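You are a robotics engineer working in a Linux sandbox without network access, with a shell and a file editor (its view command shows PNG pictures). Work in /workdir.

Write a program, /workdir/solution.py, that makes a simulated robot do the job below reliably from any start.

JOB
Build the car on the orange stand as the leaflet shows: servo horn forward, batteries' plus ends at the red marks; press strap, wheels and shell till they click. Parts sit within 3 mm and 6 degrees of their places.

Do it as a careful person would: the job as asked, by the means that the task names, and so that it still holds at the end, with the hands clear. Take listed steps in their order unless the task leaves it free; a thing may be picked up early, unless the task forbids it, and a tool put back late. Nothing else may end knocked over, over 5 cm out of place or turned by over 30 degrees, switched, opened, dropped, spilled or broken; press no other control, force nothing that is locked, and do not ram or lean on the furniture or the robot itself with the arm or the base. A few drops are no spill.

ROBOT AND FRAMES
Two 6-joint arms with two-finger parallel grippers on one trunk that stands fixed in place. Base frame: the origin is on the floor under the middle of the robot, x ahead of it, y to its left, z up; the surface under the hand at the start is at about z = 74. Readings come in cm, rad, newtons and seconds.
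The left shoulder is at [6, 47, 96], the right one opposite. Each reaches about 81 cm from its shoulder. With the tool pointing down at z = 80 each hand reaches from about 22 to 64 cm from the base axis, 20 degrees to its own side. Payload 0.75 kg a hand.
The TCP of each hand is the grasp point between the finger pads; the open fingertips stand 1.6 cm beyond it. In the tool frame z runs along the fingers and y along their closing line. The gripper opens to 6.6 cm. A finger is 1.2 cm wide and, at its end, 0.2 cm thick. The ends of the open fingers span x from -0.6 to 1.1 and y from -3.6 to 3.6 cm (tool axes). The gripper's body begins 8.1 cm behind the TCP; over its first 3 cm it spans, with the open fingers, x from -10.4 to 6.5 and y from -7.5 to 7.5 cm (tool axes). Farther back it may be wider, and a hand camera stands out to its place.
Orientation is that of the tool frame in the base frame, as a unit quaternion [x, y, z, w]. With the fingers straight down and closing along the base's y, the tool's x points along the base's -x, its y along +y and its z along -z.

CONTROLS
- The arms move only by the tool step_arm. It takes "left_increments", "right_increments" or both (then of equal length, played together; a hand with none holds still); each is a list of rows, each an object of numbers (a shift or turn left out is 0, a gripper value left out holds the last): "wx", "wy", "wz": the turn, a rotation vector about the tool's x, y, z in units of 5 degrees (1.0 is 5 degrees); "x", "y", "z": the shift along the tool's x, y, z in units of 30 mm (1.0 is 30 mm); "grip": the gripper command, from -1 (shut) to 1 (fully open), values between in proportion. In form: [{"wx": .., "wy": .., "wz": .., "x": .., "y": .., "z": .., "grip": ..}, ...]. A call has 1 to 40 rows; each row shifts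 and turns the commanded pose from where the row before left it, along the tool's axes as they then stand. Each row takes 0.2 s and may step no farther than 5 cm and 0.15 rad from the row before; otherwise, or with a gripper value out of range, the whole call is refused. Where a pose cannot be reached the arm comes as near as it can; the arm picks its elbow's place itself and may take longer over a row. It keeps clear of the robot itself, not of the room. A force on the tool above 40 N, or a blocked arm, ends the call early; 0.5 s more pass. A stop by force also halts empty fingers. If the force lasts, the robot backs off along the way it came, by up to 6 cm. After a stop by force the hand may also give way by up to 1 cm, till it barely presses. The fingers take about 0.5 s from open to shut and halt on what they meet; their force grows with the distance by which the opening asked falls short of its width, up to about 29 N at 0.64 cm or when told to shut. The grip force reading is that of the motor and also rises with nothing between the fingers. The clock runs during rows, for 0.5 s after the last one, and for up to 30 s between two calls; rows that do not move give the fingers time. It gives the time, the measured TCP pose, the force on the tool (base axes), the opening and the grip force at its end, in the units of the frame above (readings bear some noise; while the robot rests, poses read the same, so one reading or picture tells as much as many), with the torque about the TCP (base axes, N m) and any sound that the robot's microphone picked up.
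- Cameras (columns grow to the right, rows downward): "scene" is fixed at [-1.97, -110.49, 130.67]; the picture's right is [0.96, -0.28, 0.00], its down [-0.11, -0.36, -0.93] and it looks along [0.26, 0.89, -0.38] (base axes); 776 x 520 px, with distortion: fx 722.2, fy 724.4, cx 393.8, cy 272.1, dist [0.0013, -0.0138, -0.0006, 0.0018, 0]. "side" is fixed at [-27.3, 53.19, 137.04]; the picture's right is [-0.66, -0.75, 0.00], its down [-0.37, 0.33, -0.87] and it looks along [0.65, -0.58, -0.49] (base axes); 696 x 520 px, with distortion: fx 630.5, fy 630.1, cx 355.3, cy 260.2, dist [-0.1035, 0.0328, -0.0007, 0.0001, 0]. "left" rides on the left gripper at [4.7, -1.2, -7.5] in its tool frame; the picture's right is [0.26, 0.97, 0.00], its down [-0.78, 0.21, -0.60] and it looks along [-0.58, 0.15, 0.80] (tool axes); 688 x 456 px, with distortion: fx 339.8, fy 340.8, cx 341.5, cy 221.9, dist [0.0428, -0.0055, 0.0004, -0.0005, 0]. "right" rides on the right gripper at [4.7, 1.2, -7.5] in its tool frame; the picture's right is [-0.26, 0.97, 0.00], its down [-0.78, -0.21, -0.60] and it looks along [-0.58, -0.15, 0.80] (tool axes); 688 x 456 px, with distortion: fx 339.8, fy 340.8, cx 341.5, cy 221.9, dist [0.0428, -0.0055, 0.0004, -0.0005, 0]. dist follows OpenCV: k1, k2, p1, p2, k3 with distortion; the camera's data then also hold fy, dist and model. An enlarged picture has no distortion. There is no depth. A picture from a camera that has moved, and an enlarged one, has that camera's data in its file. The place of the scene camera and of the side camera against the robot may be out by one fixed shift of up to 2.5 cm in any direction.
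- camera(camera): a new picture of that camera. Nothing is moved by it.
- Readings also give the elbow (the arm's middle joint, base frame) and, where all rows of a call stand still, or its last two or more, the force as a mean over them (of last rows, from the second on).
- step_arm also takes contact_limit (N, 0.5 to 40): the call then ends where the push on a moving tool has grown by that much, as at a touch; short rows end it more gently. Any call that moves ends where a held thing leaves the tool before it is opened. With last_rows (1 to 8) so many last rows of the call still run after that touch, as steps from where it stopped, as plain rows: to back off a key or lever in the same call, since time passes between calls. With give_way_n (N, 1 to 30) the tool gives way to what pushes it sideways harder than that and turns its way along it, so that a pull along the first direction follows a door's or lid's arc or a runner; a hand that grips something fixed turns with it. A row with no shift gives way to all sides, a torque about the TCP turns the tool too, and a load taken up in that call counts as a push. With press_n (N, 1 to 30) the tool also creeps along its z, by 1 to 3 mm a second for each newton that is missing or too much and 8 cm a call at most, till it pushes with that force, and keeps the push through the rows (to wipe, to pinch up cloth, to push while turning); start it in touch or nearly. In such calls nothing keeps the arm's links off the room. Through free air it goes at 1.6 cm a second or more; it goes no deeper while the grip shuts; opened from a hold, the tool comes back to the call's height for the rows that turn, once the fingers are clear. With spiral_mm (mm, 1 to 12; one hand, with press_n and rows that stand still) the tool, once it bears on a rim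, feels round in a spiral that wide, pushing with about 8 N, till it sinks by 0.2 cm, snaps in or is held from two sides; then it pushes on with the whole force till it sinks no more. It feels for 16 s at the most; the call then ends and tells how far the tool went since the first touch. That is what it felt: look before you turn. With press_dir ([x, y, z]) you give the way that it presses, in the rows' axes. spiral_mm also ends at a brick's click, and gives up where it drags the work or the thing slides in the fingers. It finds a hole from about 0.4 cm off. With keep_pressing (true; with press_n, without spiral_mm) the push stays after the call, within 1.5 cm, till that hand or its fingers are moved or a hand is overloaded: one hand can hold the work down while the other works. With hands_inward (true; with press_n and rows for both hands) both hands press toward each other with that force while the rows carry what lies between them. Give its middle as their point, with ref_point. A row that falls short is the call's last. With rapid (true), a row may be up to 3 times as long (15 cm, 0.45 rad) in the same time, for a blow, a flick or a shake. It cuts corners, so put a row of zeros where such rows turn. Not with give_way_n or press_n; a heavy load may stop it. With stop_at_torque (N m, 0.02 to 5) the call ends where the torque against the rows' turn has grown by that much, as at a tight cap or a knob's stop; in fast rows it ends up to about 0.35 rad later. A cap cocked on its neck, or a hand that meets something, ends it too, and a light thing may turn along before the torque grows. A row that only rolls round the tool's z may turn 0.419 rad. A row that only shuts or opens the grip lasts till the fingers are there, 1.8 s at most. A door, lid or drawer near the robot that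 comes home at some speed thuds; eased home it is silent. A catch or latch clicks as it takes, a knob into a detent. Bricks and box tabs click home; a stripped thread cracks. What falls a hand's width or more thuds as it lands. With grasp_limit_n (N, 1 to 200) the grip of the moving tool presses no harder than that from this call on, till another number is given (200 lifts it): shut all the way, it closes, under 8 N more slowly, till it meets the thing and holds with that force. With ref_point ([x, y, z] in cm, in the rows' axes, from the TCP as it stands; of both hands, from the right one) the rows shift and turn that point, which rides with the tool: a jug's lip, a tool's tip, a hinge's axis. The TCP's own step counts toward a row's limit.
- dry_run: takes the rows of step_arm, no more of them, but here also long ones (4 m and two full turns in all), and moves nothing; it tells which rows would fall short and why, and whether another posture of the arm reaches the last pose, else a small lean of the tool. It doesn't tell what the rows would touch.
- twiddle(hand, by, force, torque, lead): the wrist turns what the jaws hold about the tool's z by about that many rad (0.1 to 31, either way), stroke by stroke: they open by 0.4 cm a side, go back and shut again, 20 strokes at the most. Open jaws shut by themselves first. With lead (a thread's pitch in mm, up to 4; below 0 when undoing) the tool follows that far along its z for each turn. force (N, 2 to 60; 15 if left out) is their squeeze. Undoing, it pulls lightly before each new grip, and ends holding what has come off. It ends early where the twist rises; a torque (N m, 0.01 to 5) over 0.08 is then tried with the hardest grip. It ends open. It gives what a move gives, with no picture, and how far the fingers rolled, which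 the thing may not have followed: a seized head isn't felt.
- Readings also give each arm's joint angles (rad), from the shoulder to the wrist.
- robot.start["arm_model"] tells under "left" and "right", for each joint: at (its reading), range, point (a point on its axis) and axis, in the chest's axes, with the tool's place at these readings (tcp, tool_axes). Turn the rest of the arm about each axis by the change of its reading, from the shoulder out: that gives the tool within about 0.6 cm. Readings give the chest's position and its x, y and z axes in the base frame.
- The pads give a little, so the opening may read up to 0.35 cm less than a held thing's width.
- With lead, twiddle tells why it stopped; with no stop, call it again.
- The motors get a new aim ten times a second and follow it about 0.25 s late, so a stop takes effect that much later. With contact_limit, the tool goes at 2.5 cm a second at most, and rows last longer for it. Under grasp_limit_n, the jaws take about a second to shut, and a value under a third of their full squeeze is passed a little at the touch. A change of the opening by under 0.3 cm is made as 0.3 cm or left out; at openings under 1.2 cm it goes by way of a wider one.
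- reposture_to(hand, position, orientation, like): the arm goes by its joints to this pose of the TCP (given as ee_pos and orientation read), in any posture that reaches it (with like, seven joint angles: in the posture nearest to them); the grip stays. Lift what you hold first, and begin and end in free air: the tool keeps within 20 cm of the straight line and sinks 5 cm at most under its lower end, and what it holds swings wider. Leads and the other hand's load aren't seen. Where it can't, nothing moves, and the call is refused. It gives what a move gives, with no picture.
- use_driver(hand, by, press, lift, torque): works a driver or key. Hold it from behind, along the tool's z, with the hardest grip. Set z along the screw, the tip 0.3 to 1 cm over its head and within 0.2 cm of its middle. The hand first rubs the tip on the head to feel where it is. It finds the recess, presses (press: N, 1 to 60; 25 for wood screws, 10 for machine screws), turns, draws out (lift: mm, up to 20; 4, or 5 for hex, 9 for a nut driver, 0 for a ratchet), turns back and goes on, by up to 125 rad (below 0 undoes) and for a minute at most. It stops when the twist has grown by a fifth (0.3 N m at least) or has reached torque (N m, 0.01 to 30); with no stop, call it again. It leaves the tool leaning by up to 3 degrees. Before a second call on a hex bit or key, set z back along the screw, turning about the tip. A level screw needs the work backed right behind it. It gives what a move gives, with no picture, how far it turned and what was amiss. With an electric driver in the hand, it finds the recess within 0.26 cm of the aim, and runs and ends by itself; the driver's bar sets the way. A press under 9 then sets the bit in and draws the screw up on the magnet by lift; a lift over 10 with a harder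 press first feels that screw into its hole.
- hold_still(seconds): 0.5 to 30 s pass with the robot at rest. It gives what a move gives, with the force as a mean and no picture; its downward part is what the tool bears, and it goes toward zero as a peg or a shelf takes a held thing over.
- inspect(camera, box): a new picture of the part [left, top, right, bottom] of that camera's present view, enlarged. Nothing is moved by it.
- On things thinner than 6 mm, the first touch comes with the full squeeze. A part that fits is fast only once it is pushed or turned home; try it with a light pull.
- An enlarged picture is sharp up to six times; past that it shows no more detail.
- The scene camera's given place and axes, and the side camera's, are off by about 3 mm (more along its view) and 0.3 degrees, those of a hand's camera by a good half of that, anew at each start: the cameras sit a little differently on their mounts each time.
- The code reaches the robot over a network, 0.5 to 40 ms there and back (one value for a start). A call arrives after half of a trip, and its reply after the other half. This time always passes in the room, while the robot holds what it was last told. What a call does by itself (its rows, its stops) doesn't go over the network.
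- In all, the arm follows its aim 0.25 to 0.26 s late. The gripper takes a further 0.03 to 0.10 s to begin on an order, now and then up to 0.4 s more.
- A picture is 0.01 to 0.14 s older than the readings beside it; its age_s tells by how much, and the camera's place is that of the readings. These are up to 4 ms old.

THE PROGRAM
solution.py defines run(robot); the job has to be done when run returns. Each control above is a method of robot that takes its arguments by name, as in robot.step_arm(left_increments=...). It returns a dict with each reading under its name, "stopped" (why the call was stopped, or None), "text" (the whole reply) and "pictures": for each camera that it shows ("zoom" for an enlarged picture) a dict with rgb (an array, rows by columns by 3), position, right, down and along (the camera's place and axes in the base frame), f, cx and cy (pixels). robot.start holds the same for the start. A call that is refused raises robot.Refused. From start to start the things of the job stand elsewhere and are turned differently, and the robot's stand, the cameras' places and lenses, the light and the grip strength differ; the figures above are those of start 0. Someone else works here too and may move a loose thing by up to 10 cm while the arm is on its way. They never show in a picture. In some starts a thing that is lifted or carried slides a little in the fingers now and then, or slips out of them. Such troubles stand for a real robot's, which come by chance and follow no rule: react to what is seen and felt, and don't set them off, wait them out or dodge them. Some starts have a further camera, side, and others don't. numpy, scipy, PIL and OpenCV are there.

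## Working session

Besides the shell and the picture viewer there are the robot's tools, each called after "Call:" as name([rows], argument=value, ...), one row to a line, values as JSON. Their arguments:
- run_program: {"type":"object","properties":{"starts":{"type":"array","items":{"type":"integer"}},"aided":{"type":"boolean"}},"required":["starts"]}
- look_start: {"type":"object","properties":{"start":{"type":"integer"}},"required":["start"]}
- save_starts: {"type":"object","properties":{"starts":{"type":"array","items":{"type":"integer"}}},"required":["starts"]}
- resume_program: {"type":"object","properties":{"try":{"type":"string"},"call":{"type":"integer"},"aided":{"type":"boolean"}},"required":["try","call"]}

Start 0 reads:
t: 0.0
left_ee_pos: [32.62, 13.77, 100.28]
left_orientation: [0.002, 1.0, 0.005, -0.004]
left_force: [0.2, -0.5, 0.6]
left_wrist_torque: [0.01, 0.02, 0.01]
left_grip_width: 6.59
left_gripper_force: 0.0
left_joint angles: [0.895, 0.244, 0.0, 1.44, 0.002, 1.471, 0.89]
left_elbow: [14.19, 36.81, 123.69]
right_ee_pos: [33.54, -11.34, 100.22]
right_orientation: [-0.001, 1.0, -0.005, -0.004]
right_force: [0.3, 0.2, 0.8]
right_wrist_torque: [-0.08, 0.04, 0.01]
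right_grip_width: 6.59
right_gripper_force: 0.0
right_joint angles: [0.913, 0.332, 0.0, 1.312, 0.002, 1.51, 0.911]
right_elbow: [15.41, -34.81, 122.39]
chest position: [-0.01, 0.0, 96.0]
chest axes: [[1.0, 0.0, 0.0], [0.0, 1.0, 0.0], [0.0, 0.0, 1.0]]
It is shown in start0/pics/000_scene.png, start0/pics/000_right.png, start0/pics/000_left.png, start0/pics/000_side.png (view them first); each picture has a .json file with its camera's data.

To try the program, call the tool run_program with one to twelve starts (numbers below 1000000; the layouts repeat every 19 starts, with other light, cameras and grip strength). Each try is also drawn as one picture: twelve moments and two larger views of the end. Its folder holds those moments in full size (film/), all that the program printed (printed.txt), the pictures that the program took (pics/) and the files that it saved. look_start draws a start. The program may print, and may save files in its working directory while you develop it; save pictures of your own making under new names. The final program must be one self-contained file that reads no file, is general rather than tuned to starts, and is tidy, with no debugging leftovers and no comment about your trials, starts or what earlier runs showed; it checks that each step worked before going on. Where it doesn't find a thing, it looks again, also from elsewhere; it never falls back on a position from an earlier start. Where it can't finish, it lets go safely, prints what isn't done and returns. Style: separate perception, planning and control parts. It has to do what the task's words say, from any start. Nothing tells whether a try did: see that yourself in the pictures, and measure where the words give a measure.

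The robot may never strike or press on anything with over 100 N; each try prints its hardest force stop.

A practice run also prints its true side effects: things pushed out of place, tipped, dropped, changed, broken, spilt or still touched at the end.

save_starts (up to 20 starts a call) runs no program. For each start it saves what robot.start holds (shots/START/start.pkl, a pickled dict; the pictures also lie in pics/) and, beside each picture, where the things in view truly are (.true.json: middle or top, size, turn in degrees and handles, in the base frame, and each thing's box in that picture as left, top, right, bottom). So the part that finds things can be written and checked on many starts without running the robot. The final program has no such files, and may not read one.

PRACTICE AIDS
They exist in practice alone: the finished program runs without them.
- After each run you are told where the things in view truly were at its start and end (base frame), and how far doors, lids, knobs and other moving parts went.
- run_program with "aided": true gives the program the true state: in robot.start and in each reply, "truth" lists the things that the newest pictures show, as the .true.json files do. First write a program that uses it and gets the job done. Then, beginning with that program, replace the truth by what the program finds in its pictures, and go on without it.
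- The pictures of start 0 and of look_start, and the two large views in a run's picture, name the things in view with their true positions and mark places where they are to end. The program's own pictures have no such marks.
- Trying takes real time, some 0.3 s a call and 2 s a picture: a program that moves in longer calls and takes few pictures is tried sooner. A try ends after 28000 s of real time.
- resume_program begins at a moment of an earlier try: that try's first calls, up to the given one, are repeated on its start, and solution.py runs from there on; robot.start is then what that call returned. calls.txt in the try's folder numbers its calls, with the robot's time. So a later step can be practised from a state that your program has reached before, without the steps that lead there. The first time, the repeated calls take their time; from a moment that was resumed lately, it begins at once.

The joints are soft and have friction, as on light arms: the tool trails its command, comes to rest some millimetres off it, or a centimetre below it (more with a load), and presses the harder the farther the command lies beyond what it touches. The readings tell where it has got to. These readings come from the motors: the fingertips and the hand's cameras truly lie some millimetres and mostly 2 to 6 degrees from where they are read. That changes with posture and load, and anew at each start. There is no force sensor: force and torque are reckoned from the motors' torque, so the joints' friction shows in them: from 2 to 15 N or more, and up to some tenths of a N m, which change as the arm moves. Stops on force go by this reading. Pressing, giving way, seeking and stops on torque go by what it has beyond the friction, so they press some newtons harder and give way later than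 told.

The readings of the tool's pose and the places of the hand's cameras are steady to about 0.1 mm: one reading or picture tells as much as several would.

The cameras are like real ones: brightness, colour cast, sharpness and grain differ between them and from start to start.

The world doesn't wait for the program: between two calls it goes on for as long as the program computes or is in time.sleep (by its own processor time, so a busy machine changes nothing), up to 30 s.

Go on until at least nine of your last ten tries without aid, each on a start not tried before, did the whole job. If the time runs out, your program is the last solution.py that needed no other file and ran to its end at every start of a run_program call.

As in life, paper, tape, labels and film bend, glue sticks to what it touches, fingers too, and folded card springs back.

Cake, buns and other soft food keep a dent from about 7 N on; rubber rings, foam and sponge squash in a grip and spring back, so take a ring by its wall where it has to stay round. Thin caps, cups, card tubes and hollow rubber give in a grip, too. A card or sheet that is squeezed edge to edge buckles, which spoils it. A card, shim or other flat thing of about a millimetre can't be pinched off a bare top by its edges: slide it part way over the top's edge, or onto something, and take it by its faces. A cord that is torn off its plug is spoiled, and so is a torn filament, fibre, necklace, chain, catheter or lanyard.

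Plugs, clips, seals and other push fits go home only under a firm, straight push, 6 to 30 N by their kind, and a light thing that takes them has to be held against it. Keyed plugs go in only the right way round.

```bash
cd /workdir && ls -laR . | head -50 && cat start0/pics/*.json
```

```text
.:
total 16
drwxr-xr-x  4 agent agent 4096 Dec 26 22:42 .
drwxr-xr-x 22 root  root  4096 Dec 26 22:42 ..
drwxr-xr-x  2 agent agent 4096 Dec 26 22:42 pics
drwxr-xr-x  3 agent agent 4096 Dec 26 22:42 start0

./pics:
total 8
drwxr-xr-x 2 agent agent 4096 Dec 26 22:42 .
drwxr-xr-x 4 agent agent 4096 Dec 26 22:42 ..

./start0:
total 12
drwxr-xr-x 3 agent agent 4096 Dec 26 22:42 .
drwxr-xr-x 4 agent agent 4096 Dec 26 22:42 ..
drwxr-xr-x 2 agent agent 4096 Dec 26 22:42 pics

./start0/pics:
total 1884
drwxr-xr-x 2 agent agent   4096 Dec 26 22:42 .
drwxr-xr-x 3 agent agent   4096 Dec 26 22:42 ..
-rw-r--r-- 1 agent agent    274 Jan  1  1970 000_left.json
-rw-r--r-- 1 agent agent 463760 Jan  1  1970 000_left.png
-rw-r--r-- 1 agent agent    276 Jan  1  1970 000_right.json
-rw-r--r-- 1 agent agent 431813 Jan  1  1970 000_right.png
-rw-r--r-- 1 agent agent    277 Jan  1  1970 000_scene.json
-rw-r--r-- 1 agent agent 535423 Jan  1  1970 000_scene.png
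-rw-r--r-- 1 agent agent    274 Jan  1  1970 000_side.json
-rw-r--r-- 1 agent agent 464673 Jan  1  1970 000_side.png
{"position": [27.97, 12.4, 107.89], "right": [-0.2514, 0.9678, 0.0131], "down": [0.7833, 0.1955, 0.5903], "along": [0.5686, 0.1587, -0.8071], "f": 339.8, "cx": 341.5, "cy": 221.9, "fy": 340.8, "dist": [0.0428, -0.0055, 0.0004, -0.0005, 0], "model": "radial", "age_s": 0.097}{"position": [29.01, -9.94, 107.83], "right": [0.2563, 0.9665, -0.0122], "down": [0.782, -0.1999, 0.5903], "along": [0.5681, -0.1608, -0.8071], "f": 339.8, "cx": 341.5, "cy": 221.9, "fy": 340.8, "dist": [0.0428, -0.0055, 0.0004, -0.0005, 0], "model": "radial", "age_s": 0.106}{"position": [-1.97, -110.49, 130.67], "right": [0.9589, -0.2836, 0.0], "down": [-0.1065, -0.3601, -0.9268], "along": [0.2629, 0.8888, -0.3755], "f": 722.2, "cx": 393.8, "cy": 272.1, "fy": 724.4, "dist": [0.0013, -0.0138, -0.0006, 0.0018, 0], "model": "radial", "age_s": 0.077}{"position": [-27.3, 53.19, 137.04], "right": [-0.6624, -0.7491, 0.0], "down": [-0.3683, 0.3257, -0.8708], "along": [0.6523, -0.5769, -0.4916], "f": 630.5, "cx": 355.3, "cy": 260.2, "fy": 630.1, "dist": [-0.1035, 0.0328, -0.0007, 0.0001, 0], "model": "radial", "age_s": 0.1}
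```

View /workdir/start0/pics/000_scene.png

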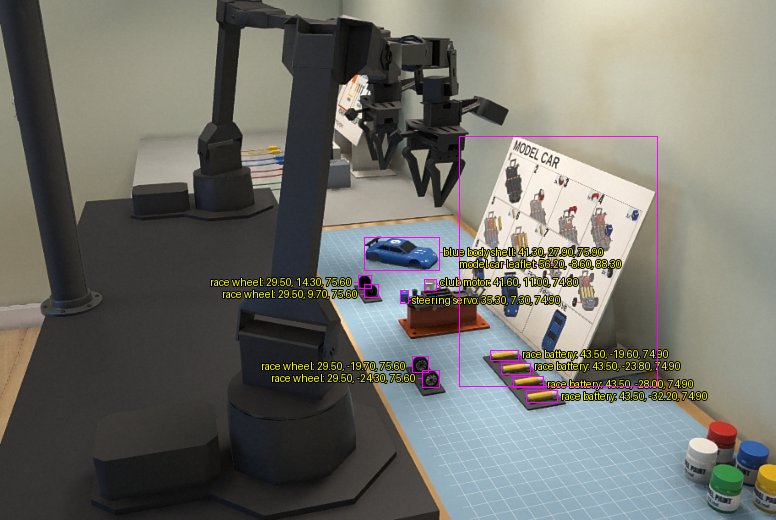

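View /workdir/start0/pics/000_right.png

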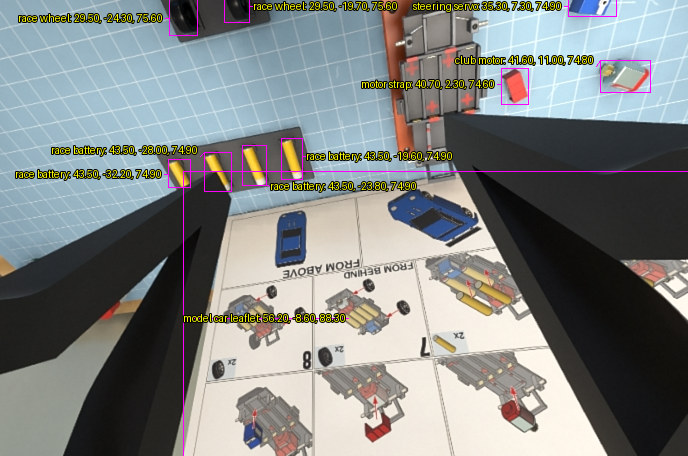

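View /workdir/start0/pics/000_left.png

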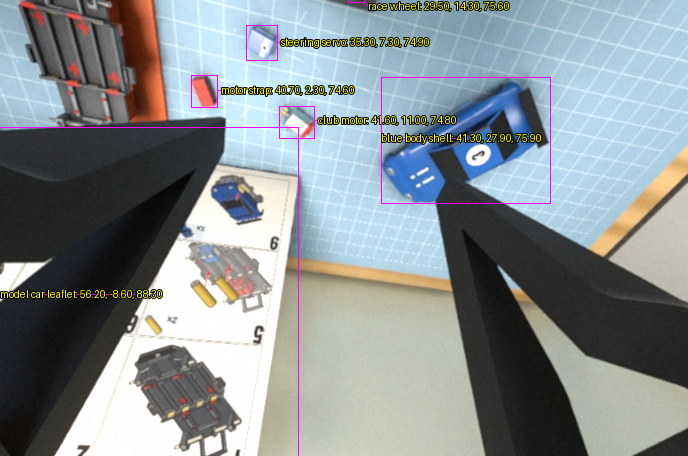

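View /workdir/start0/pics/000_side.png

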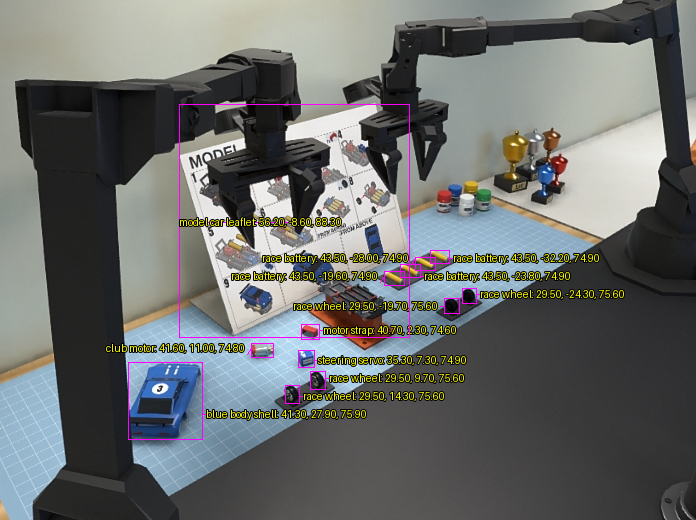

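Call:
save_starts(starts=[0,1,2,3,4,5,6,7,8,9,10,11,12,13,14,15,16,17,18])

```text
shots/0: start.pkl, pics/000_scene.true.json, pics/000_right.true.json, pics/000_left.true.json, pics/000_side.true.json
shots/1: start.pkl, pics/000_scene.true.json, pics/000_right.true.json, pics/000_left.true.json, pics/000_side.true.json
shots/2: start.pkl, pics/000_scene.true.json, pics/000_right.true.json, pics/000_left.true.json, pics/000_side.true.json
shots/3: start.pkl, pics/000_scene.true.json, pics/000_right.true.json, pics/000_left.true.json, pics/000_side.true.json
shots/4: start.pkl, pics/000_scene.true.json, pics/000_right.true.json, pics/000_left.true.json, pics/000_side.true.json
shots/5: start.pkl, pics/000_scene.true.json, pics/000_right.true.json, pics/000_left.true.json, pics/000_side.true.json
shots/6: start.pkl, pics/000_scene.true.json, pics/000_right.true.json, pics/000_left.true.json, pics/000_side.true.json
shots/7: start.pkl, pics/000_scene.true.json, pics/000_right.true.json, pics/000_left.true.json, pics/000_side.true.json
shots/8: start.pkl, pics/000_scene.true.json, pics/000_right.true.json, pics/000_left.true.json, pics/000_side.true.json
shots/9: start.pkl, pics/000_scene.true.json, pics/000_right.true.json, pics/000_left.true.json, pics/000_side.true.json
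shots/10: start.pkl, pics/000_scene.true.json, pics/000_right.true.json, pics/000_left.true.json, pics/000_side.true.json
shots/11: start.pkl, pics/000_scene.true.json, pics/000_right.true.json, pics/000_left.true.json, pics/000_side.true.json
shots/12: start.pkl, pics/000_scene.true.json, pics/000_right.true.json, pics/000_left.true.json, pics/000_side.true.json
shots/13: start.pkl, pics/000_scene.true.json, pics/000_right.true.json, pics/000_left.true.json, pics/000_side.true.json
shots/14: start.pkl, pics/000_scene.true.json, pics/000_right.true.json, pics/000_left.true.json, pics/000_side.true.json
shots/15: start.pkl, pics/000_scene.true.json, pics/000_right.true.json, pics/000_left.true.json, pics/000_side.true.json
shots/16: start.pkl, pics/000_scene.true.json, pics/000_right.true.json, pics/000_left.true.json, pics/000_side.true.json
shots/17: start.pkl, pics/000_scene.true.json, pics/000_right.true.json, pics/000_left.true.json, pics/000_side.true.json
shots/18: start.pkl, pics/000_scene.true.json, pics/000_right.true.json, pics/000_left.true.json, pics/000_side.true.json
```

```bash
cd /workdir && nproc && free -g && python3 -c "
import sys; print(sys.version)
import numpy, scipy, cv2, PIL; print(numpy.__version__, scipy.__version__, cv2.__version__, PIL.__version__)"; pip list 2>/dev/null
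```

```text
2
               total        used        free      shared  buff/cache   available
Mem:               3           0           3           0           0           3
Swap:              0           0           0
3.13.15 (main, Aug  5 2026, 12:25:43) [GCC 15.3.0]
2.3.5 1.16.1 4.12.0 12.3.0
```

```bash
cd /workdir && mkdir -p dev && cat > dev/lst.py <<'E'
import json,glob,pickle,numpy as np
for i in range(19):
    seen={}
    for c in ['scene','side','left','right']:
        try: t=json.load(open(f'shots/{i}/pics/000_{c}.true.json'))
        except: continue
        for th in t['things']:
            seen[(th['name'],tuple(th['centre']))]=th
    s=pickle.load(open(f'shots/{i}/start.pkl','rb'))
    print('---',i,list(s['pictures']), s['left_ee_pos'], s['right_ee_pos'], s['chest position'], s['arm_model']['left']['point'][1], np.round(s['pictures']['scene']['position'],0))
    for k,th in sorted(seen.items()):
        print('   ',th['name'],th['centre'],th['size'],th['yaw'],th['tilt'],th['foot_top_z'], {k:v for k,v in th.items() if k not in('name','centre','size','yaw','tilt','foot_top_z','box')} or '')
E
python3 dev/lst.py
```

```text
--- 0 ['scene', 'right', 'left', 'side'] [32.62, 13.77, 100.28] [33.54, -11.34, 100.22] [-0.01, 0.0, 96.0] [6.0, 47.0, 0.0] [  -2. -110.  131.]
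    blue body shell [41.3, 27.9, 75.9] [7.5, 15.0, 3.8] -132.0 0 [74.0, 77.8] 
    club motor [41.6, 11.0, 74.8] [3.2, 2.0, 1.5] 62.0 0 [74.0, 75.5] 
    model car leaflet [56.2, -8.6, 88.3] [42.0, 14.5, 28.7] -88.0 0 [74.0, 102.7] 
    motor strap [40.7, 2.3, 74.6] [2.5, 1.2, 1.3] -160.0 0 [74.0, 75.3] 
    race battery [43.5, -32.2, 74.9] [1.0, 1.0, 4.4] 90.0 90 [74.3, 75.5] 
    race battery [43.5, -28.0, 74.9] [1.0, 1.0, 4.4] 90.0 90 [74.3, 75.5] 
    race battery [43.5, -23.8, 74.9] [1.0, 1.0, 4.4] 90.0 90 [74.3, 75.5] 
    race battery [43.5, -19.6, 74.9] [1.0, 1.0, 4.4] 90.0 90 [74.3, 75.5] 
    race wheel [29.5, -24.3, 75.6] [2.5, 2.5, 1.0] 0.0 90 [74.4, 76.9] 
    race wheel [29.5, -19.7, 75.6] [2.5, 2.5, 1.0] 0.0 90 [74.4, 76.9] 
    race wheel [29.5, 9.7, 75.6] [2.5, 2.5, 1.0] 180.0 90 [74.4, 76.9] 
    race wheel [29.5, 14.3, 75.6] [2.5, 2.5, 1.0] 180.0 90 [74.4, 76.9] 
    steering servo [35.3, 7.3, 74.9] [1.6, 2.0, 1.9] -17.0 0 [74.0, 75.9] 
--- 1 ['scene', 'right', 'left', 'side'] [33.97, 9.97, 100.26] [36.87, -19.76, 100.35] [0.0, 0.01, 96.01] [6.0, 47.0, 0.0] [ 29. -90. 119.]
    blue body shell [53.3, 26.9, 75.9] [7.5, 15.0, 3.8] -73.0 0 [74.0, 77.8] 
    club motor [48.4, 16.8, 74.8] [3.2, 2.0, 1.5] -90.0 0 [74.0, 75.5] 
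    model car leaflet [70.7, -19.7, 88.3] [42.0, 14.5, 28.7] -88.0 0 [74.0, 102.7] 
    motor strap [62.2, 11.6, 74.6] [2.5, 1.2, 1.3] 51.0 0 [74.0, 75.3] 
    race battery [58.5, -42.2, 74.9] [1.0, 1.0, 4.4] 90.0 90 [74.3, 75.5] 
    race battery [58.5, -38.0, 74.9] [1.0, 1.0, 4.4] 90.0 90 [74.3, 75.5] 
    race battery [58.5, -33.8, 74.9] [1.0, 1.0, 4.4] 90.0 90 [74.3, 75.5] 
    race battery [58.5, -29.6, 74.9] [1.0, 1.0, 4.4] 90.0 90 [74.3, 75.5] 
    race wheel [44.5, -34.3, 75.6] [2.5, 2.5, 1.0] 0.0 90 [74.4, 76.9] 
    race wheel [44.5, -29.7, 75.6] [2.5, 2.5, 1.0] 0.0 90 [74.4, 76.9] 
    race wheel [44.5, -0.3, 75.6] [2.5, 2.5, 1.0] 180.0 90 [74.4, 76.9] 
    race wheel [44.5, 4.3, 75.6] [2.5, 2.5, 1.0] 180.0 90 [74.4, 76.9] 
    steering servo [49.4, -0.9, 74.9] [1.6, 2.0, 1.9] -79.0 0 [74.0, 75.9] 
--- 2 ['scene', 'right', 'left', 'side'] [31.35, 16.55, 106.31] [33.34, -11.84, 104.52] [0.01, -0.0, 96.0] [6.0, 47.0, 0.0] [  9.  72. 118.]
    blue body shell [49.6, 3.3, 75.9] [7.5, 15.0, 3.8] 88.0 0 [74.0, 77.8] 
    club motor [56.9, 25.9, 74.8] [3.2, 2.0, 1.5] 68.0 0 [74.0, 75.5] 
    model car leaflet [66.4, -5.0, 88.3] [42.0, 14.5, 28.7] -90.0 0 [74.0, 102.7] 
    motor strap [53.5, 21.0, 74.6] [2.5, 1.2, 1.3] 165.0 0 [74.0, 75.3] 
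    race battery [53.5, -32.2, 74.9] [1.0, 1.0, 4.4] 90.0 90 [74.3, 75.5] 
    race battery [53.5, -28.0, 74.9] [1.0, 1.0, 4.4] 90.0 90 [74.3, 75.5] 
    race battery [53.5, -23.8, 74.9] [1.0, 1.0, 4.4] 90.0 90 [74.3, 75.5] 
    race battery [53.5, -19.6, 74.9] [1.0, 1.0, 4.4] 90.0 90 [74.3, 75.5] 
    race wheel [39.5, -24.3, 75.6] [2.5, 2.5, 1.0] 0.0 90 [74.4, 76.9] 
    race wheel [39.5, -19.7, 75.6] [2.5, 2.5, 1.0] 0.0 90 [74.4, 76.9] 
    race wheel [39.5, 9.7, 75.6] [2.5, 2.5, 1.0] 180.0 90 [74.4, 76.9] 
    race wheel [39.5, 14.3, 75.6] [2.5, 2.5, 1.0] 180.0 90 [74.4, 76.9] 
    steering servo [52.2, 13.5, 74.9] [1.6, 2.0, 1.9] -173.0 0 [74.0, 75.9] 
--- 3 ['scene', 'right', 'left', 'side'] [34.12, 9.45, 100.27] [26.16, -12.51, 108.62] [-0.0, -0.0, 96.01] [6.0, 47.0, 0.0] [ 11. -83. 118.]
    blue body shell [47.8, 21.5, 75.9] [7.5, 15.0, 3.8] -73.0 0 [74.0, 77.8] 
    club motor [42.9, 0.6, 74.8] [3.2, 2.0, 1.5] -5.0 0 [74.0, 75.5] 
    model car leaflet [55.8, -8.1, 88.3] [42.0, 14.5, 28.7] -87.0 0 [74.0, 102.7] 
    motor strap [28.1, 18.6, 74.6] [2.5, 1.2, 1.3] 37.0 0 [74.0, 75.3] 
    race battery [43.5, -37.2, 74.9] [1.0, 1.0, 4.4] 90.0 90 [74.3, 75.5] 
    race battery [43.5, -33.0, 74.9] [1.0, 1.0, 4.4] 90.0 90 [74.3, 75.5] 
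    race battery [43.5, -28.8, 74.9] [1.0, 1.0, 4.4] 90.0 90 [74.3, 75.5] 
    race battery [43.5, -24.6, 74.9] [1.0, 1.0, 4.4] 90.0 90 [74.3, 75.5] 
    race wheel [29.5, -29.3, 75.6] [2.5, 2.5, 1.0] 0.0 90 [74.4, 76.9] 
    race wheel [29.5, -24.7, 75.6] [2.5, 2.5, 1.0] 0.0 90 [74.4, 76.9] 
    race wheel [29.5, 4.7, 75.6] [2.5, 2.5, 1.0] 180.0 90 [74.4, 76.9] 
    race wheel [29.5, 9.3, 75.6] [2.5, 2.5, 1.0] 180.0 90 [74.4, 76.9] 
    steering servo [33.8, 1.3, 74.9] [1.6, 2.0, 1.9] -98.0 0 [74.0, 75.9] 
--- 4 ['scene', 'right', 'left', 'side'] [37.15, 19.13, 102.68] [32.84, -13.26, 100.36] [0.0, -0.01, 96.01] [6.0, 47.0, 0.0] [ 28.  82. 113.]
    blue body shell [46.4, 27.0, 75.9] [7.5, 15.0, 3.8] 107.0 0 [74.0, 77.8] 
    club motor [27.8, 23.4, 74.8] [3.2, 2.0, 1.5] -47.0 0 [74.0, 75.5] 
    model car leaflet [55.8, -5.7, 88.3] [42.0, 14.5, 28.7] -91.0 0 [74.0, 102.7] 
    motor strap [26.9, -1.1, 74.6] [2.5, 1.2, 1.3] -51.0 0 [74.0, 75.3] 
    race battery [43.5, -32.2, 74.9] [1.0, 1.0, 4.4] 90.0 90 [74.3, 75.5] 
    race battery [43.5, -28.0, 74.9] [1.0, 1.0, 4.4] 90.0 90 [74.3, 75.5] 
    race battery [43.5, -23.8, 74.9] [1.0, 1.0, 4.4] 90.0 90 [74.3, 75.5] 
    race battery [43.5, -19.6, 74.9] [1.0, 1.0, 4.4] 90.0 90 [74.3, 75.5] 
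    race wheel [29.5, -24.3, 75.6] [2.5, 2.5, 1.0] 0.0 90 [74.4, 76.9] 
    race wheel [29.5, -19.7, 75.6] [2.5, 2.5, 1.0] 0.0 90 [74.4, 76.9] 
    race wheel [29.5, 9.7, 75.6] [2.5, 2.5, 1.0] -180.0 90 [74.4, 76.9] 
    race wheel [29.5, 14.3, 75.6] [2.5, 2.5, 1.0] -180.0 90 [74.4, 76.9] 
    steering servo [39.9, 9.2, 74.9] [1.6, 2.0, 1.9] -14.0 0 [74.0, 75.9] 
--- 5 ['scene', 'right', 'left', 'side'] [27.17, 10.21, 106.53] [29.59, -19.41, 110.59] [0.01, -0.01, 96.02] [6.0, 47.0, 0.0] [  7. -84. 123.]
    blue body shell [46.4, 23.7, 75.9] [7.5, 15.0, 3.8] 143.0 0 [74.0, 77.8] 
    club motor [47.8, 3.7, 74.8] [3.2, 2.0, 1.5] 58.0 0 [74.0, 75.5] 
    model car leaflet [61.5, -15.4, 88.3] [42.0, 14.5, 28.7] -90.0 0 [74.0, 102.7] 
    motor strap [55.8, 9.8, 74.6] [2.5, 1.2, 1.3] 117.0 0 [74.0, 75.3] 
    race battery [48.5, -42.2, 74.9] [1.0, 1.0, 4.4] 90.0 90 [74.3, 75.5] 
    race battery [48.5, -38.0, 74.9] [1.0, 1.0, 4.4] 90.0 90 [74.3, 75.5] 
    race battery [48.5, -33.8, 74.9] [1.0, 1.0, 4.4] 90.0 90 [74.3, 75.5] 
    race battery [48.5, -29.6, 74.9] [1.0, 1.0, 4.4] 90.0 90 [74.3, 75.5] 
    race wheel [34.5, -34.3, 75.6] [2.5, 2.5, 1.0] 0.0 90 [74.4, 76.9] 
    race wheel [34.5, -29.7, 75.6] [2.5, 2.5, 1.0] 0.0 90 [74.4, 76.9] 
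    race wheel [34.5, -0.3, 75.6] [2.5, 2.5, 1.0] -180.0 90 [74.4, 76.9] 
    race wheel [34.5, 4.3, 75.6] [2.5, 2.5, 1.0] -180.0 90 [74.4, 76.9] 
    steering servo [45.1, -3.0, 74.9] [1.6, 2.0, 1.9] 113.0 0 [74.0, 75.9] 
--- 6 ['scene', 'right', 'left', 'side'] [28.95, -2.06, 100.15] [36.25, -32.14, 105.94] [0.02, 0.0, 95.99] [6.0, 47.0, 0.0] [-29.  48. 124.]
    blue body shell [37.2, 14.9, 75.9] [7.5, 15.0, 3.8] -127.0 0 [74.0, 77.8] 
    club motor [29.3, -9.3, 74.8] [3.2, 2.0, 1.5] 150.0 0 [74.0, 75.5] 
    model car leaflet [55.8, -8.6, 88.3] [42.0, 14.5, 28.7] -90.0 0 [74.0, 102.7] 
    motor strap [45.0, -23.0, 74.6] [2.5, 1.2, 1.3] -62.0 0 [74.0, 75.3] 
    race battery [43.5, -42.2, 74.9] [1.0, 1.0, 4.4] 90.0 90 [74.3, 75.5] 
    race battery [43.5, -38.0, 74.9] [1.0, 1.0, 4.4] 90.0 90 [74.3, 75.5] 
    race battery [43.5, -33.8, 74.9] [1.0, 1.0, 4.4] 90.0 90 [74.3, 75.5] 
    race battery [43.5, -29.6, 74.9] [1.0, 1.0, 4.4] 90.0 90 [74.3, 75.5] 
    race wheel [29.5, -34.3, 75.6] [2.5, 2.5, 1.0] 0.0 90 [74.4, 76.9] 
    race wheel [29.5, -29.7, 75.6] [2.5, 2.5, 1.0] 0.0 90 [74.4, 76.9] 
    race wheel [29.5, -0.3, 75.6] [2.5, 2.5, 1.0] 180.0 90 [74.4, 76.9] 
    race wheel [29.5, 4.3, 75.6] [2.5, 2.5, 1.0] 180.0 90 [74.4, 76.9] 
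    steering servo [36.9, -4.7, 74.9] [1.6, 2.0, 1.9] -153.0 0 [74.0, 75.9] 
--- 7 ['scene', 'right', 'left', 'side'] [31.5, 16.26, 107.06] [27.24, -10.06, 106.98] [0.01, -0.03, 96.02] [6.0, 47.0, 0.0] [ 23.  89. 119.]
    blue body shell [52.2, 32.9, 75.9] [7.5, 15.0, 3.8] -12.0 0 [74.0, 77.8] 
    club motor [23.9, -11.8, 74.8] [3.2, 2.0, 1.5] -146.0 0 [74.0, 75.5] 
    model car leaflet [56.0, 0.5, 88.3] [42.0, 14.5, 28.7] -90.0 0 [74.0, 102.7] 
    motor strap [36.5, 10.8, 74.6] [2.5, 1.2, 1.3] 52.0 0 [74.0, 75.3] 
    race battery [43.5, -27.2, 74.9] [1.0, 1.0, 4.4] 90.0 90 [74.3, 75.5] 
    race battery [43.5, -23.0, 74.9] [1.0, 1.0, 4.4] 90.0 90 [74.3, 75.5] 
    race battery [43.5, -18.8, 74.9] [1.0, 1.0, 4.4] 90.0 90 [74.3, 75.5] 
    race battery [43.5, -14.6, 74.9] [1.0, 1.0, 4.4] 90.0 90 [74.3, 75.5] 
    race wheel [29.5, -19.3, 75.6] [2.5, 2.5, 1.0] 0.0 90 [74.4, 76.9] 
    race wheel [29.5, -14.7, 75.6] [2.5, 2.5, 1.0] 0.0 90 [74.4, 76.9] 
    race wheel [29.5, 14.7, 75.6] [2.5, 2.5, 1.0] -180.0 90 [74.4, 76.9] 
    race wheel [29.5, 19.3, 75.6] [2.5, 2.5, 1.0] -180.0 90 [74.4, 76.9] 
    steering servo [29.4, 5.4, 74.9] [1.6, 2.0, 1.9] -39.0 0 [74.0, 75.9] 
--- 8 ['scene', 'right', 'left', 'side'] [27.88, 8.09, 106.04] [30.75, -17.61, 109.9] [0.0, 0.01, 96.01] [6.0, 47.0, 0.0] [  7. -84. 113.]
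    blue body shell [46.8, 25.8, 75.9] [7.5, 15.0, 3.8] 30.0 0 [74.0, 77.8] 
    club motor [41.3, -19.2, 74.8] [3.2, 2.0, 1.5] 170.0 0 [74.0, 75.5] 
    model car leaflet [61.0, -7.1, 88.3] [42.0, 14.5, 28.7] -90.0 0 [74.0, 102.7] 
    motor strap [36.9, 21.2, 74.6] [2.5, 1.2, 1.3] -129.0 0 [74.0, 75.3] 
    race battery [48.5, -37.2, 74.9] [1.0, 1.0, 4.4] 90.0 90 [74.3, 75.5] 
    race battery [48.5, -33.0, 74.9] [1.0, 1.0, 4.4] 90.0 90 [74.3, 75.5] 
    race battery [48.5, -28.8, 74.9] [1.0, 1.0, 4.4] 90.0 90 [74.3, 75.5] 
    race battery [48.5, -24.6, 74.9] [1.0, 1.0, 4.4] 90.0 90 [74.3, 75.5] 
    race wheel [34.5, -29.3, 75.6] [2.5, 2.5, 1.0] 0.0 90 [74.4, 76.9] 
    race wheel [34.5, -24.7, 75.6] [2.5, 2.5, 1.0] 0.0 90 [74.4, 76.9] 
    race wheel [34.5, 4.7, 75.6] [2.5, 2.5, 1.0] 180.0 90 [74.4, 76.9] 
    race wheel [34.5, 9.3, 75.6] [2.5, 2.5, 1.0] 180.0 90 [74.4, 76.9] 
    steering servo [29.7, -9.3, 74.9] [1.6, 2.0, 1.9] -11.0 0 [74.0, 75.9] 
--- 9 ['scene', 'right', 'left', 'side'] [30.34, 18.34, 108.94] [33.98, -9.95, 100.26] [-0.0, 0.02, 96.0] [6.0, 47.0, 0.0] [-33. -50. 115.]
    blue body shell [39.6, 30.5, 75.9] [7.5, 15.0, 3.8] -150.0 0 [74.0, 77.8] 
    club motor [43.8, 10.7, 74.8] [3.2, 2.0, 1.5] -172.0 0 [74.0, 75.5] 
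    model car leaflet [56.2, -2.2, 88.3] [42.0, 14.5, 28.7] -91.0 0 [74.0, 102.7] 
    motor strap [51.1, 22.4, 74.6] [2.5, 1.2, 1.3] 95.0 0 [74.0, 75.3] 
    race battery [43.5, -27.2, 74.9] [1.0, 1.0, 4.4] 90.0 90 [74.3, 75.5] 
    race battery [43.5, -23.0, 74.9] [1.0, 1.0, 4.4] 90.0 90 [74.3, 75.5] 
    race battery [43.5, -18.8, 74.9] [1.0, 1.0, 4.4] 90.0 90 [74.3, 75.5] 
    race battery [43.5, -14.6, 74.9] [1.0, 1.0, 4.4] 90.0 90 [74.3, 75.5] 
    race wheel [29.5, -19.3, 75.6] [2.5, 2.5, 1.0] 0.0 90 [74.4, 76.9] 
    race wheel [29.5, -14.7, 75.6] [2.5, 2.5, 1.0] 0.0 90 [74.4, 76.9] 
    race wheel [29.5, 14.7, 75.6] [2.5, 2.5, 1.0] -180.0 90 [74.4, 76.9] 
    race wheel [29.5, 19.3, 75.6] [2.5, 2.5, 1.0] -180.0 90 [74.4, 76.9] 
    steering servo [37.7, 12.0, 74.9] [1.6, 2.0, 1.9] 126.0 0 [74.0, 75.9] 
--- 10 ['scene', 'right', 'left', 'side'] [28.67, 4.42, 105.29] [37.07, -37.43, 104.79] [-0.0, -0.01, 96.01] [6.0, 47.0, 0.0] [  3. -89. 120.]
    blue body shell [40.1, 16.5, 75.9] [7.5, 15.0, 3.8] -82.0 0 [74.0, 77.8] 
    club motor [29.2, -16.6, 74.8] [3.2, 2.0, 1.5] 141.0 0 [74.0, 75.5] 
    model car leaflet [61.4, -15.0, 88.3] [42.0, 14.5, 28.7] -90.0 0 [74.0, 102.7] 
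    motor strap [36.6, -8.6, 74.6] [2.5, 1.2, 1.3] -173.0 0 [74.0, 75.3] 
    race battery [48.5, -42.2, 74.9] [1.0, 1.0, 4.4] 90.0 90 [74.3, 75.5] 
    race battery [48.5, -38.0, 74.9] [1.0, 1.0, 4.4] 90.0 90 [74.3, 75.5] 
    race battery [48.5, -33.8, 74.9] [1.0, 1.0, 4.4] 90.0 90 [74.3, 75.5] 
    race battery [48.5, -29.6, 74.9] [1.0, 1.0, 4.4] 90.0 90 [74.3, 75.5] 
    race wheel [34.5, -34.3, 75.6] [2.5, 2.5, 1.0] 0.0 90 [74.4, 76.9] 
    race wheel [34.5, -29.7, 75.6] [2.5, 2.5, 1.0] 0.0 90 [74.4, 76.9] 
    race wheel [34.5, -0.3, 75.6] [2.5, 2.5, 1.0] 180.0 90 [74.4, 76.9] 
    race wheel [34.5, 4.3, 75.6] [2.5, 2.5, 1.0] 180.0 90 [74.4, 76.9] 
    steering servo [46.7, -3.7, 74.9] [1.6, 2.0, 1.9] 30.0 0 [74.0, 75.9] 
    white paint pot [58.8, -62.8, 76.2] [3.3, 3.3, 4.4] -87.0 0 [74.0, 78.4] 
--- 11 ['scene', 'right', 'left', 'side'] [39.54, 47.03, 103.64] [30.0, -34.22, 103.05] [-0.01, -0.02, 96.0] [6.0, 47.0, 0.0] [  -4. -116.  139.]
    blue body shell [38.1, 15.8, 75.9] [7.5, 15.0, 3.8] -31.0 0 [74.0, 77.8] 
    club motor [30.6, -9.4, 74.8] [3.2, 2.0, 1.5] 179.0 0 [74.0, 75.5] 
    model car leaflet [56.4, -15.0, 88.3] [42.0, 14.5, 28.7] -90.0 0 [74.0, 102.7] 
    motor strap [35.3, -27.1, 74.6] [2.5, 1.2, 1.3] -175.0 0 [74.0, 75.3] 
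    race battery [43.5, -42.2, 74.9] [1.0, 1.0, 4.4] 90.0 90 [74.3, 75.5] 
    race battery [43.5, -38.0, 74.9] [1.0, 1.0, 4.4] 90.0 90 [74.3, 75.5] 
    race battery [43.5, -33.8, 74.9] [1.0, 1.0, 4.4] 90.0 90 [74.3, 75.5] 
    race battery [43.5, -29.6, 74.9] [1.0, 1.0, 4.4] 90.0 90 [74.3, 75.5] 
    race wheel [29.5, -34.3, 75.6] [2.5, 2.5, 1.0] 0.0 90 [74.4, 76.9] 
    race wheel [29.5, -29.7, 75.6] [2.5, 2.5, 1.0] 0.0 90 [74.4, 76.9] 
    race wheel [29.5, -0.3, 75.6] [2.5, 2.5, 1.0] 180.0 90 [74.4, 76.9] 
    race wheel [29.5, 4.3, 75.6] [2.5, 2.5, 1.0] 180.0 90 [74.4, 76.9] 
    steering servo [43.3, -3.6, 74.9] [1.6, 2.0, 1.9] 54.0 0 [74.0, 75.9] 
--- 12 ['scene', 'right', 'left', 'side'] [27.92, 7.79, 106.07] [33.98, -24.4, 106.15] [-0.02, -0.01, 96.0] [6.0, 47.0, 0.0] [-23.  51. 120.]
    blue body shell [58.0, 18.1, 75.9] [7.5, 15.0, 3.8] -1.0 0 [74.0, 77.8] 
    club motor [50.1, 0.3, 74.8] [3.2, 2.0, 1.5] -166.0 0 [74.0, 75.5] 
    model car leaflet [65.6, -19.4, 88.3] [42.0, 14.5, 28.7] -89.0 0 [74.0, 102.7] 
    motor strap [32.8, -1.9, 74.6] [2.5, 1.2, 1.3] -10.0 0 [74.0, 75.3] 
    race battery [53.5, -42.2, 74.9] [1.0, 1.0, 4.4] 90.0 90 [74.3, 75.5] 
    race battery [53.5, -38.0, 74.9] [1.0, 1.0, 4.4] 90.0 90 [74.3, 75.5] 
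    race battery [53.5, -33.8, 74.9] [1.0, 1.0, 4.4] 90.0 90 [74.3, 75.5] 
    race battery [53.5, -29.6, 74.9] [1.0, 1.0, 4.4] 90.0 90 [74.3, 75.5] 
    race wheel [39.5, -34.3, 75.6] [2.5, 2.5, 1.0] 0.0 90 [74.4, 76.9] 
    race wheel [39.5, -29.7, 75.6] [2.5, 2.5, 1.0] 0.0 90 [74.4, 76.9] 
    race wheel [39.5, -0.3, 75.6] [2.5, 2.5, 1.0] 180.0 90 [74.4, 76.9] 
    race wheel [39.5, 4.3, 75.6] [2.5, 2.5, 1.0] 180.0 90 [74.4, 76.9] 
    steering servo [36.9, -8.8, 74.9] [1.6, 2.0, 1.9] -175.0 0 [74.0, 75.9] 
--- 13 ['scene', 'right', 'left', 'side'] [34.22, 9.17, 103.28] [32.14, -14.84, 103.72] [-0.01, 0.0, 96.0] [6.0, 47.0, 0.0] [ 12.  74. 122.]
    blue body shell [51.1, 22.3, 75.9] [7.5, 15.0, 3.8] -52.0 0 [74.0, 77.8] 
    club motor [36.4, 14.0, 74.8] [3.2, 2.0, 1.5] -9.0 0 [74.0, 75.5] 
    model car leaflet [66.4, -10.0, 88.3] [42.0, 14.5, 28.7] -90.0 0 [74.0, 102.7] 
    motor strap [53.3, 3.7, 74.6] [2.5, 1.2, 1.3] -114.0 0 [74.0, 75.3] 
    race battery [53.5, -37.2, 74.9] [1.0, 1.0, 4.4] 90.0 90 [74.3, 75.5] 
    race battery [53.5, -33.0, 74.9] [1.0, 1.0, 4.4] 90.0 90 [74.3, 75.5] 
    race battery [53.5, -28.8, 74.9] [1.0, 1.0, 4.4] 90.0 90 [74.3, 75.5] 
    race battery [53.5, -24.6, 74.9] [1.0, 1.0, 4.4] 90.0 90 [74.3, 75.5] 
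    race wheel [39.5, -29.3, 75.6] [2.5, 2.5, 1.0] 0.0 90 [74.4, 76.9] 
    race wheel [39.5, -24.7, 75.6] [2.5, 2.5, 1.0] 0.0 90 [74.4, 76.9] 
    race wheel [39.5, 4.7, 75.6] [2.5, 2.5, 1.0] -180.0 90 [74.4, 76.9] 
    race wheel [39.5, 9.3, 75.6] [2.5, 2.5, 1.0] -180.0 90 [74.4, 76.9] 
    steering servo [49.1, -1.6, 74.9] [1.6, 2.0, 1.9] 13.0 0 [74.0, 75.9] 
--- 14 ['scene', 'right', 'left', 'side'] [26.08, 12.78, 108.4] [31.47, -16.31, 110.35] [-0.01, -0.01, 95.99] [6.0, 47.0, 0.0] [  6. -76. 119.]
    blue body shell [56.8, 30.2, 75.9] [7.5, 15.0, 3.8] 5.0 0 [74.0, 77.8] 
    club motor [34.3, 0.0, 74.8] [3.2, 2.0, 1.5] -159.0 0 [74.0, 75.5] 
    model car leaflet [65.4, -7.4, 88.3] [42.0, 14.5, 28.7] -88.0 0 [74.0, 102.7] 
    motor strap [49.4, 7.6, 74.6] [2.5, 1.2, 1.3] 41.0 0 [74.0, 75.3] 
    race battery [53.5, -32.2, 74.9] [1.0, 1.0, 4.4] 90.0 90 [74.3, 75.5] 
    race battery [53.5, -28.0, 74.9] [1.0, 1.0, 4.4] 90.0 90 [74.3, 75.5] 
    race battery [53.5, -23.8, 74.9] [1.0, 1.0, 4.4] 90.0 90 [74.3, 75.5] 
    race battery [53.5, -19.6, 74.9] [1.0, 1.0, 4.4] 90.0 90 [74.3, 75.5] 
    race wheel [39.5, -24.3, 75.6] [2.5, 2.5, 1.0] 0.0 90 [74.4, 76.9] 
    race wheel [39.5, -19.7, 75.6] [2.5, 2.5, 1.0] 0.0 90 [74.4, 76.9] 
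    race wheel [39.5, 9.7, 75.6] [2.5, 2.5, 1.0] 180.0 90 [74.4, 76.9] 
    race wheel [39.5, 14.3, 75.6] [2.5, 2.5, 1.0] 180.0 90 [74.4, 76.9] 
    steering servo [45.3, 19.0, 74.9] [1.6, 2.0, 1.9] -10.0 0 [74.0, 75.9] 
--- 15 ['scene', 'right', 'left', 'side'] [33.27, 12.26, 100.31] [31.63, -15.98, 104.18] [-0.01, 0.01, 96.01] [6.0, 47.0, 0.0] [-30.  64. 131.]
    blue body shell [36.2, 34.7, 75.9] [7.5, 15.0, 3.8] -73.0 0 [74.0, 77.8] 
    club motor [26.8, 20.1, 74.8] [3.2, 2.0, 1.5] -81.0 0 [74.0, 75.5] 
    model car leaflet [56.4, -6.0, 88.3] [42.0, 14.5, 28.7] -89.0 0 [74.0, 102.7] 
    motor strap [37.3, -1.7, 74.6] [2.5, 1.2, 1.3] -47.0 0 [74.0, 75.3] 
    race battery [43.5, -37.2, 74.9] [1.0, 1.0, 4.4] 90.0 90 [74.3, 75.5] 
    race battery [43.5, -33.0, 74.9] [1.0, 1.0, 4.4] 90.0 90 [74.3, 75.5] 
    race battery [43.5, -28.8, 74.9] [1.0, 1.0, 4.4] 90.0 90 [74.3, 75.5] 
    race battery [43.5, -24.6, 74.9] [1.0, 1.0, 4.4] 90.0 90 [74.3, 75.5] 
    race wheel [29.5, -29.3, 75.6] [2.5, 2.5, 1.0] 0.0 90 [74.4, 76.9] 
    race wheel [29.5, -24.7, 75.6] [2.5, 2.5, 1.0] 0.0 90 [74.4, 76.9] 
    race wheel [29.5, 4.7, 75.6] [2.5, 2.5, 1.0] 180.0 90 [74.4, 76.9] 
    race wheel [29.5, 9.3, 75.6] [2.5, 2.5, 1.0] 180.0 90 [74.4, 76.9] 
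    steering servo [29.4, -0.8, 74.9] [1.6, 2.0, 1.9] 119.0 0 [74.0, 75.9] 
--- 16 ['scene', 'right', 'left', 'side'] [34.18, 9.34, 100.21] [30.85, -17.41, 109.6] [0.0, -0.02, 96.0] [6.0, 47.0, 0.0] [  9. -80. 130.]
    blue body shell [37.6, 24.3, 75.9] [7.5, 15.0, 3.8] 156.0 0 [74.0, 77.8] 
    club motor [39.8, -19.7, 74.8] [3.2, 2.0, 1.5] -104.0 0 [74.0, 75.5] 
    model car leaflet [56.4, -10.0, 88.3] [42.0, 14.5, 28.7] -90.0 0 [74.0, 102.7] 
    motor strap [39.9, 10.4, 74.6] [2.5, 1.2, 1.3] 33.0 0 [74.0, 75.3] 
    race battery [43.5, -37.2, 74.9] [1.0, 1.0, 4.4] 90.0 90 [74.3, 75.5] 
    race battery [43.5, -33.0, 74.9] [1.0, 1.0, 4.4] 90.0 90 [74.3, 75.5] 
    race battery [43.5, -28.8, 74.9] [1.0, 1.0, 4.4] 90.0 90 [74.3, 75.5] 
    race battery [43.5, -24.6, 74.9] [1.0, 1.0, 4.4] 90.0 90 [74.3, 75.5] 
    race wheel [29.5, -29.3, 75.6] [2.5, 2.5, 1.0] 0.0 90 [74.4, 76.9] 
    race wheel [29.5, -24.7, 75.6] [2.5, 2.5, 1.0] 0.0 90 [74.4, 76.9] 
    race wheel [29.5, 4.7, 75.6] [2.5, 2.5, 1.0] 180.0 90 [74.4, 76.9] 
    race wheel [29.5, 9.3, 75.6] [2.5, 2.5, 1.0] 180.0 90 [74.4, 76.9] 
    steering servo [36.3, -2.2, 74.9] [1.6, 2.0, 1.9] 102.0 0 [74.0, 75.9] 
--- 17 ['scene', 'right', 'left', 'side'] [44.06, 26.93, 100.26] [28.37, -6.0, 106.43] [-0.01, 0.02, 95.99] [6.0, 47.0, 0.0] [  7. -72. 129.]
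    blue body shell [34.9, 35.1, 75.9] [7.5, 15.0, 3.8] -122.0 0 [74.0, 77.8] 
    club motor [24.2, 6.7, 74.8] [3.2, 2.0, 1.5] -21.0 0 [74.0, 75.5] 
    model car leaflet [55.5, -2.4, 88.3] [42.0, 14.5, 28.7] -88.0 0 [74.0, 102.7] 
    motor strap [32.5, 10.1, 74.6] [2.5, 1.2, 1.3] 79.0 0 [74.0, 75.3] 
    race battery [43.5, -27.2, 74.9] [1.0, 1.0, 4.4] 90.0 90 [74.3, 75.5] 
    race battery [43.5, -23.0, 74.9] [1.0, 1.0, 4.4] 90.0 90 [74.3, 75.5] 
    race battery [43.5, -18.8, 74.9] [1.0, 1.0, 4.4] 90.0 90 [74.3, 75.5] 
    race battery [43.5, -14.6, 74.9] [1.0, 1.0, 4.4] 90.0 90 [74.3, 75.5] 
    race wheel [29.5, -19.3, 75.6] [2.5, 2.5, 1.0] 0.0 90 [74.4, 76.9] 
    race wheel [29.5, -14.7, 75.6] [2.5, 2.5, 1.0] 0.0 90 [74.4, 76.9] 
    race wheel [29.5, 14.7, 75.6] [2.5, 2.5, 1.0] -180.0 90 [74.4, 76.9] 
    race wheel [29.5, 19.3, 75.6] [2.5, 2.5, 1.0] -180.0 90 [74.4, 76.9] 
    steering servo [41.4, 18.4, 74.9] [1.6, 2.0, 1.9] 35.0 0 [74.0, 75.9] 
--- 18 ['scene', 'right', 'left', 'side'] [34.18, 9.34, 104.37] [26.21, -12.45, 107.17] [0.0, 0.01, 96.01] [6.0, 47.0, 0.0] [-30.  58. 124.]
    blue body shell [46.7, 29.1, 75.9] [7.5, 15.0, 3.8] -25.0 0 [74.0, 77.8] 
    club motor [36.1, 15.0, 74.8] [3.2, 2.0, 1.5] -174.0 0 [74.0, 75.5] 
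    model car leaflet [56.2, -13.3, 88.3] [42.0, 14.5, 28.7] -90.0 0 [74.0, 102.7] 
    motor strap [38.9, -0.4, 74.6] [2.5, 1.2, 1.3] 154.0 0 [74.0, 75.3] 
    race battery [43.5, -37.2, 74.9] [1.0, 1.0, 4.4] 90.0 90 [74.3, 75.5] 
    race battery [43.5, -33.0, 74.9] [1.0, 1.0, 4.4] 90.0 90 [74.3, 75.5] 
    race battery [43.5, -28.8, 74.9] [1.0, 1.0, 4.4] 90.0 90 [74.3, 75.5] 
    race battery [43.5, -24.6, 74.9] [1.0, 1.0, 4.4] 90.0 90 [74.3, 75.5] 
    race wheel [29.5, -29.3, 75.6] [2.5, 2.5, 1.0] 0.0 90 [74.4, 76.9] 
    race wheel [29.5, -24.7, 75.6] [2.5, 2.5, 1.0] 0.0 90 [74.4, 76.9] 
    race wheel [29.5, 4.7, 75.6] [2.5, 2.5, 1.0] 180.0 90 [74.4, 76.9] 
    race wheel [29.5, 9.3, 75.6] [2.5, 2.5, 1.0] 180.0 90 [74.4, 76.9] 
    steering servo [25.4, -8.8, 74.9] [1.6, 2.0, 1.9] -99.0 0 [74.0, 75.9] 
```

```bash
cd /workdir && cat > dev/mont.py <<'E'
import pickle,numpy as np,cv2,sys
def mont(ims,cols,w,h):
    rows=(len(ims)+cols-1)//cols
    M=np.zeros((rows*h,cols*w,3),np.uint8)
    for k,im in enumerate(ims):
        M[(k//cols)*h:(k//cols+1)*h,(k%cols)*w:(k%cols+1)*w]=cv2.resize(im,(w,h),interpolation=cv2.INTER_AREA)
    return M
if __name__=='__main__':
    for cam in ['scene','left','right']:
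        ims=[]
        for i in range(19):
            s=pickle.load(open(f'shots/{i}/start.pkl','rb'))
            im=s['pictures'][cam]['rgb'][:,:,::-1].copy()
            cv2.putText(im,str(i),(10,40),0,1.4,(0,255,255),3)
            ims.append(im)
        cv2.imwrite(f'dev/m_{cam}.png',mont(ims,4,480,320))
E
python3 dev/mont.py
```

```text
(no output)
```

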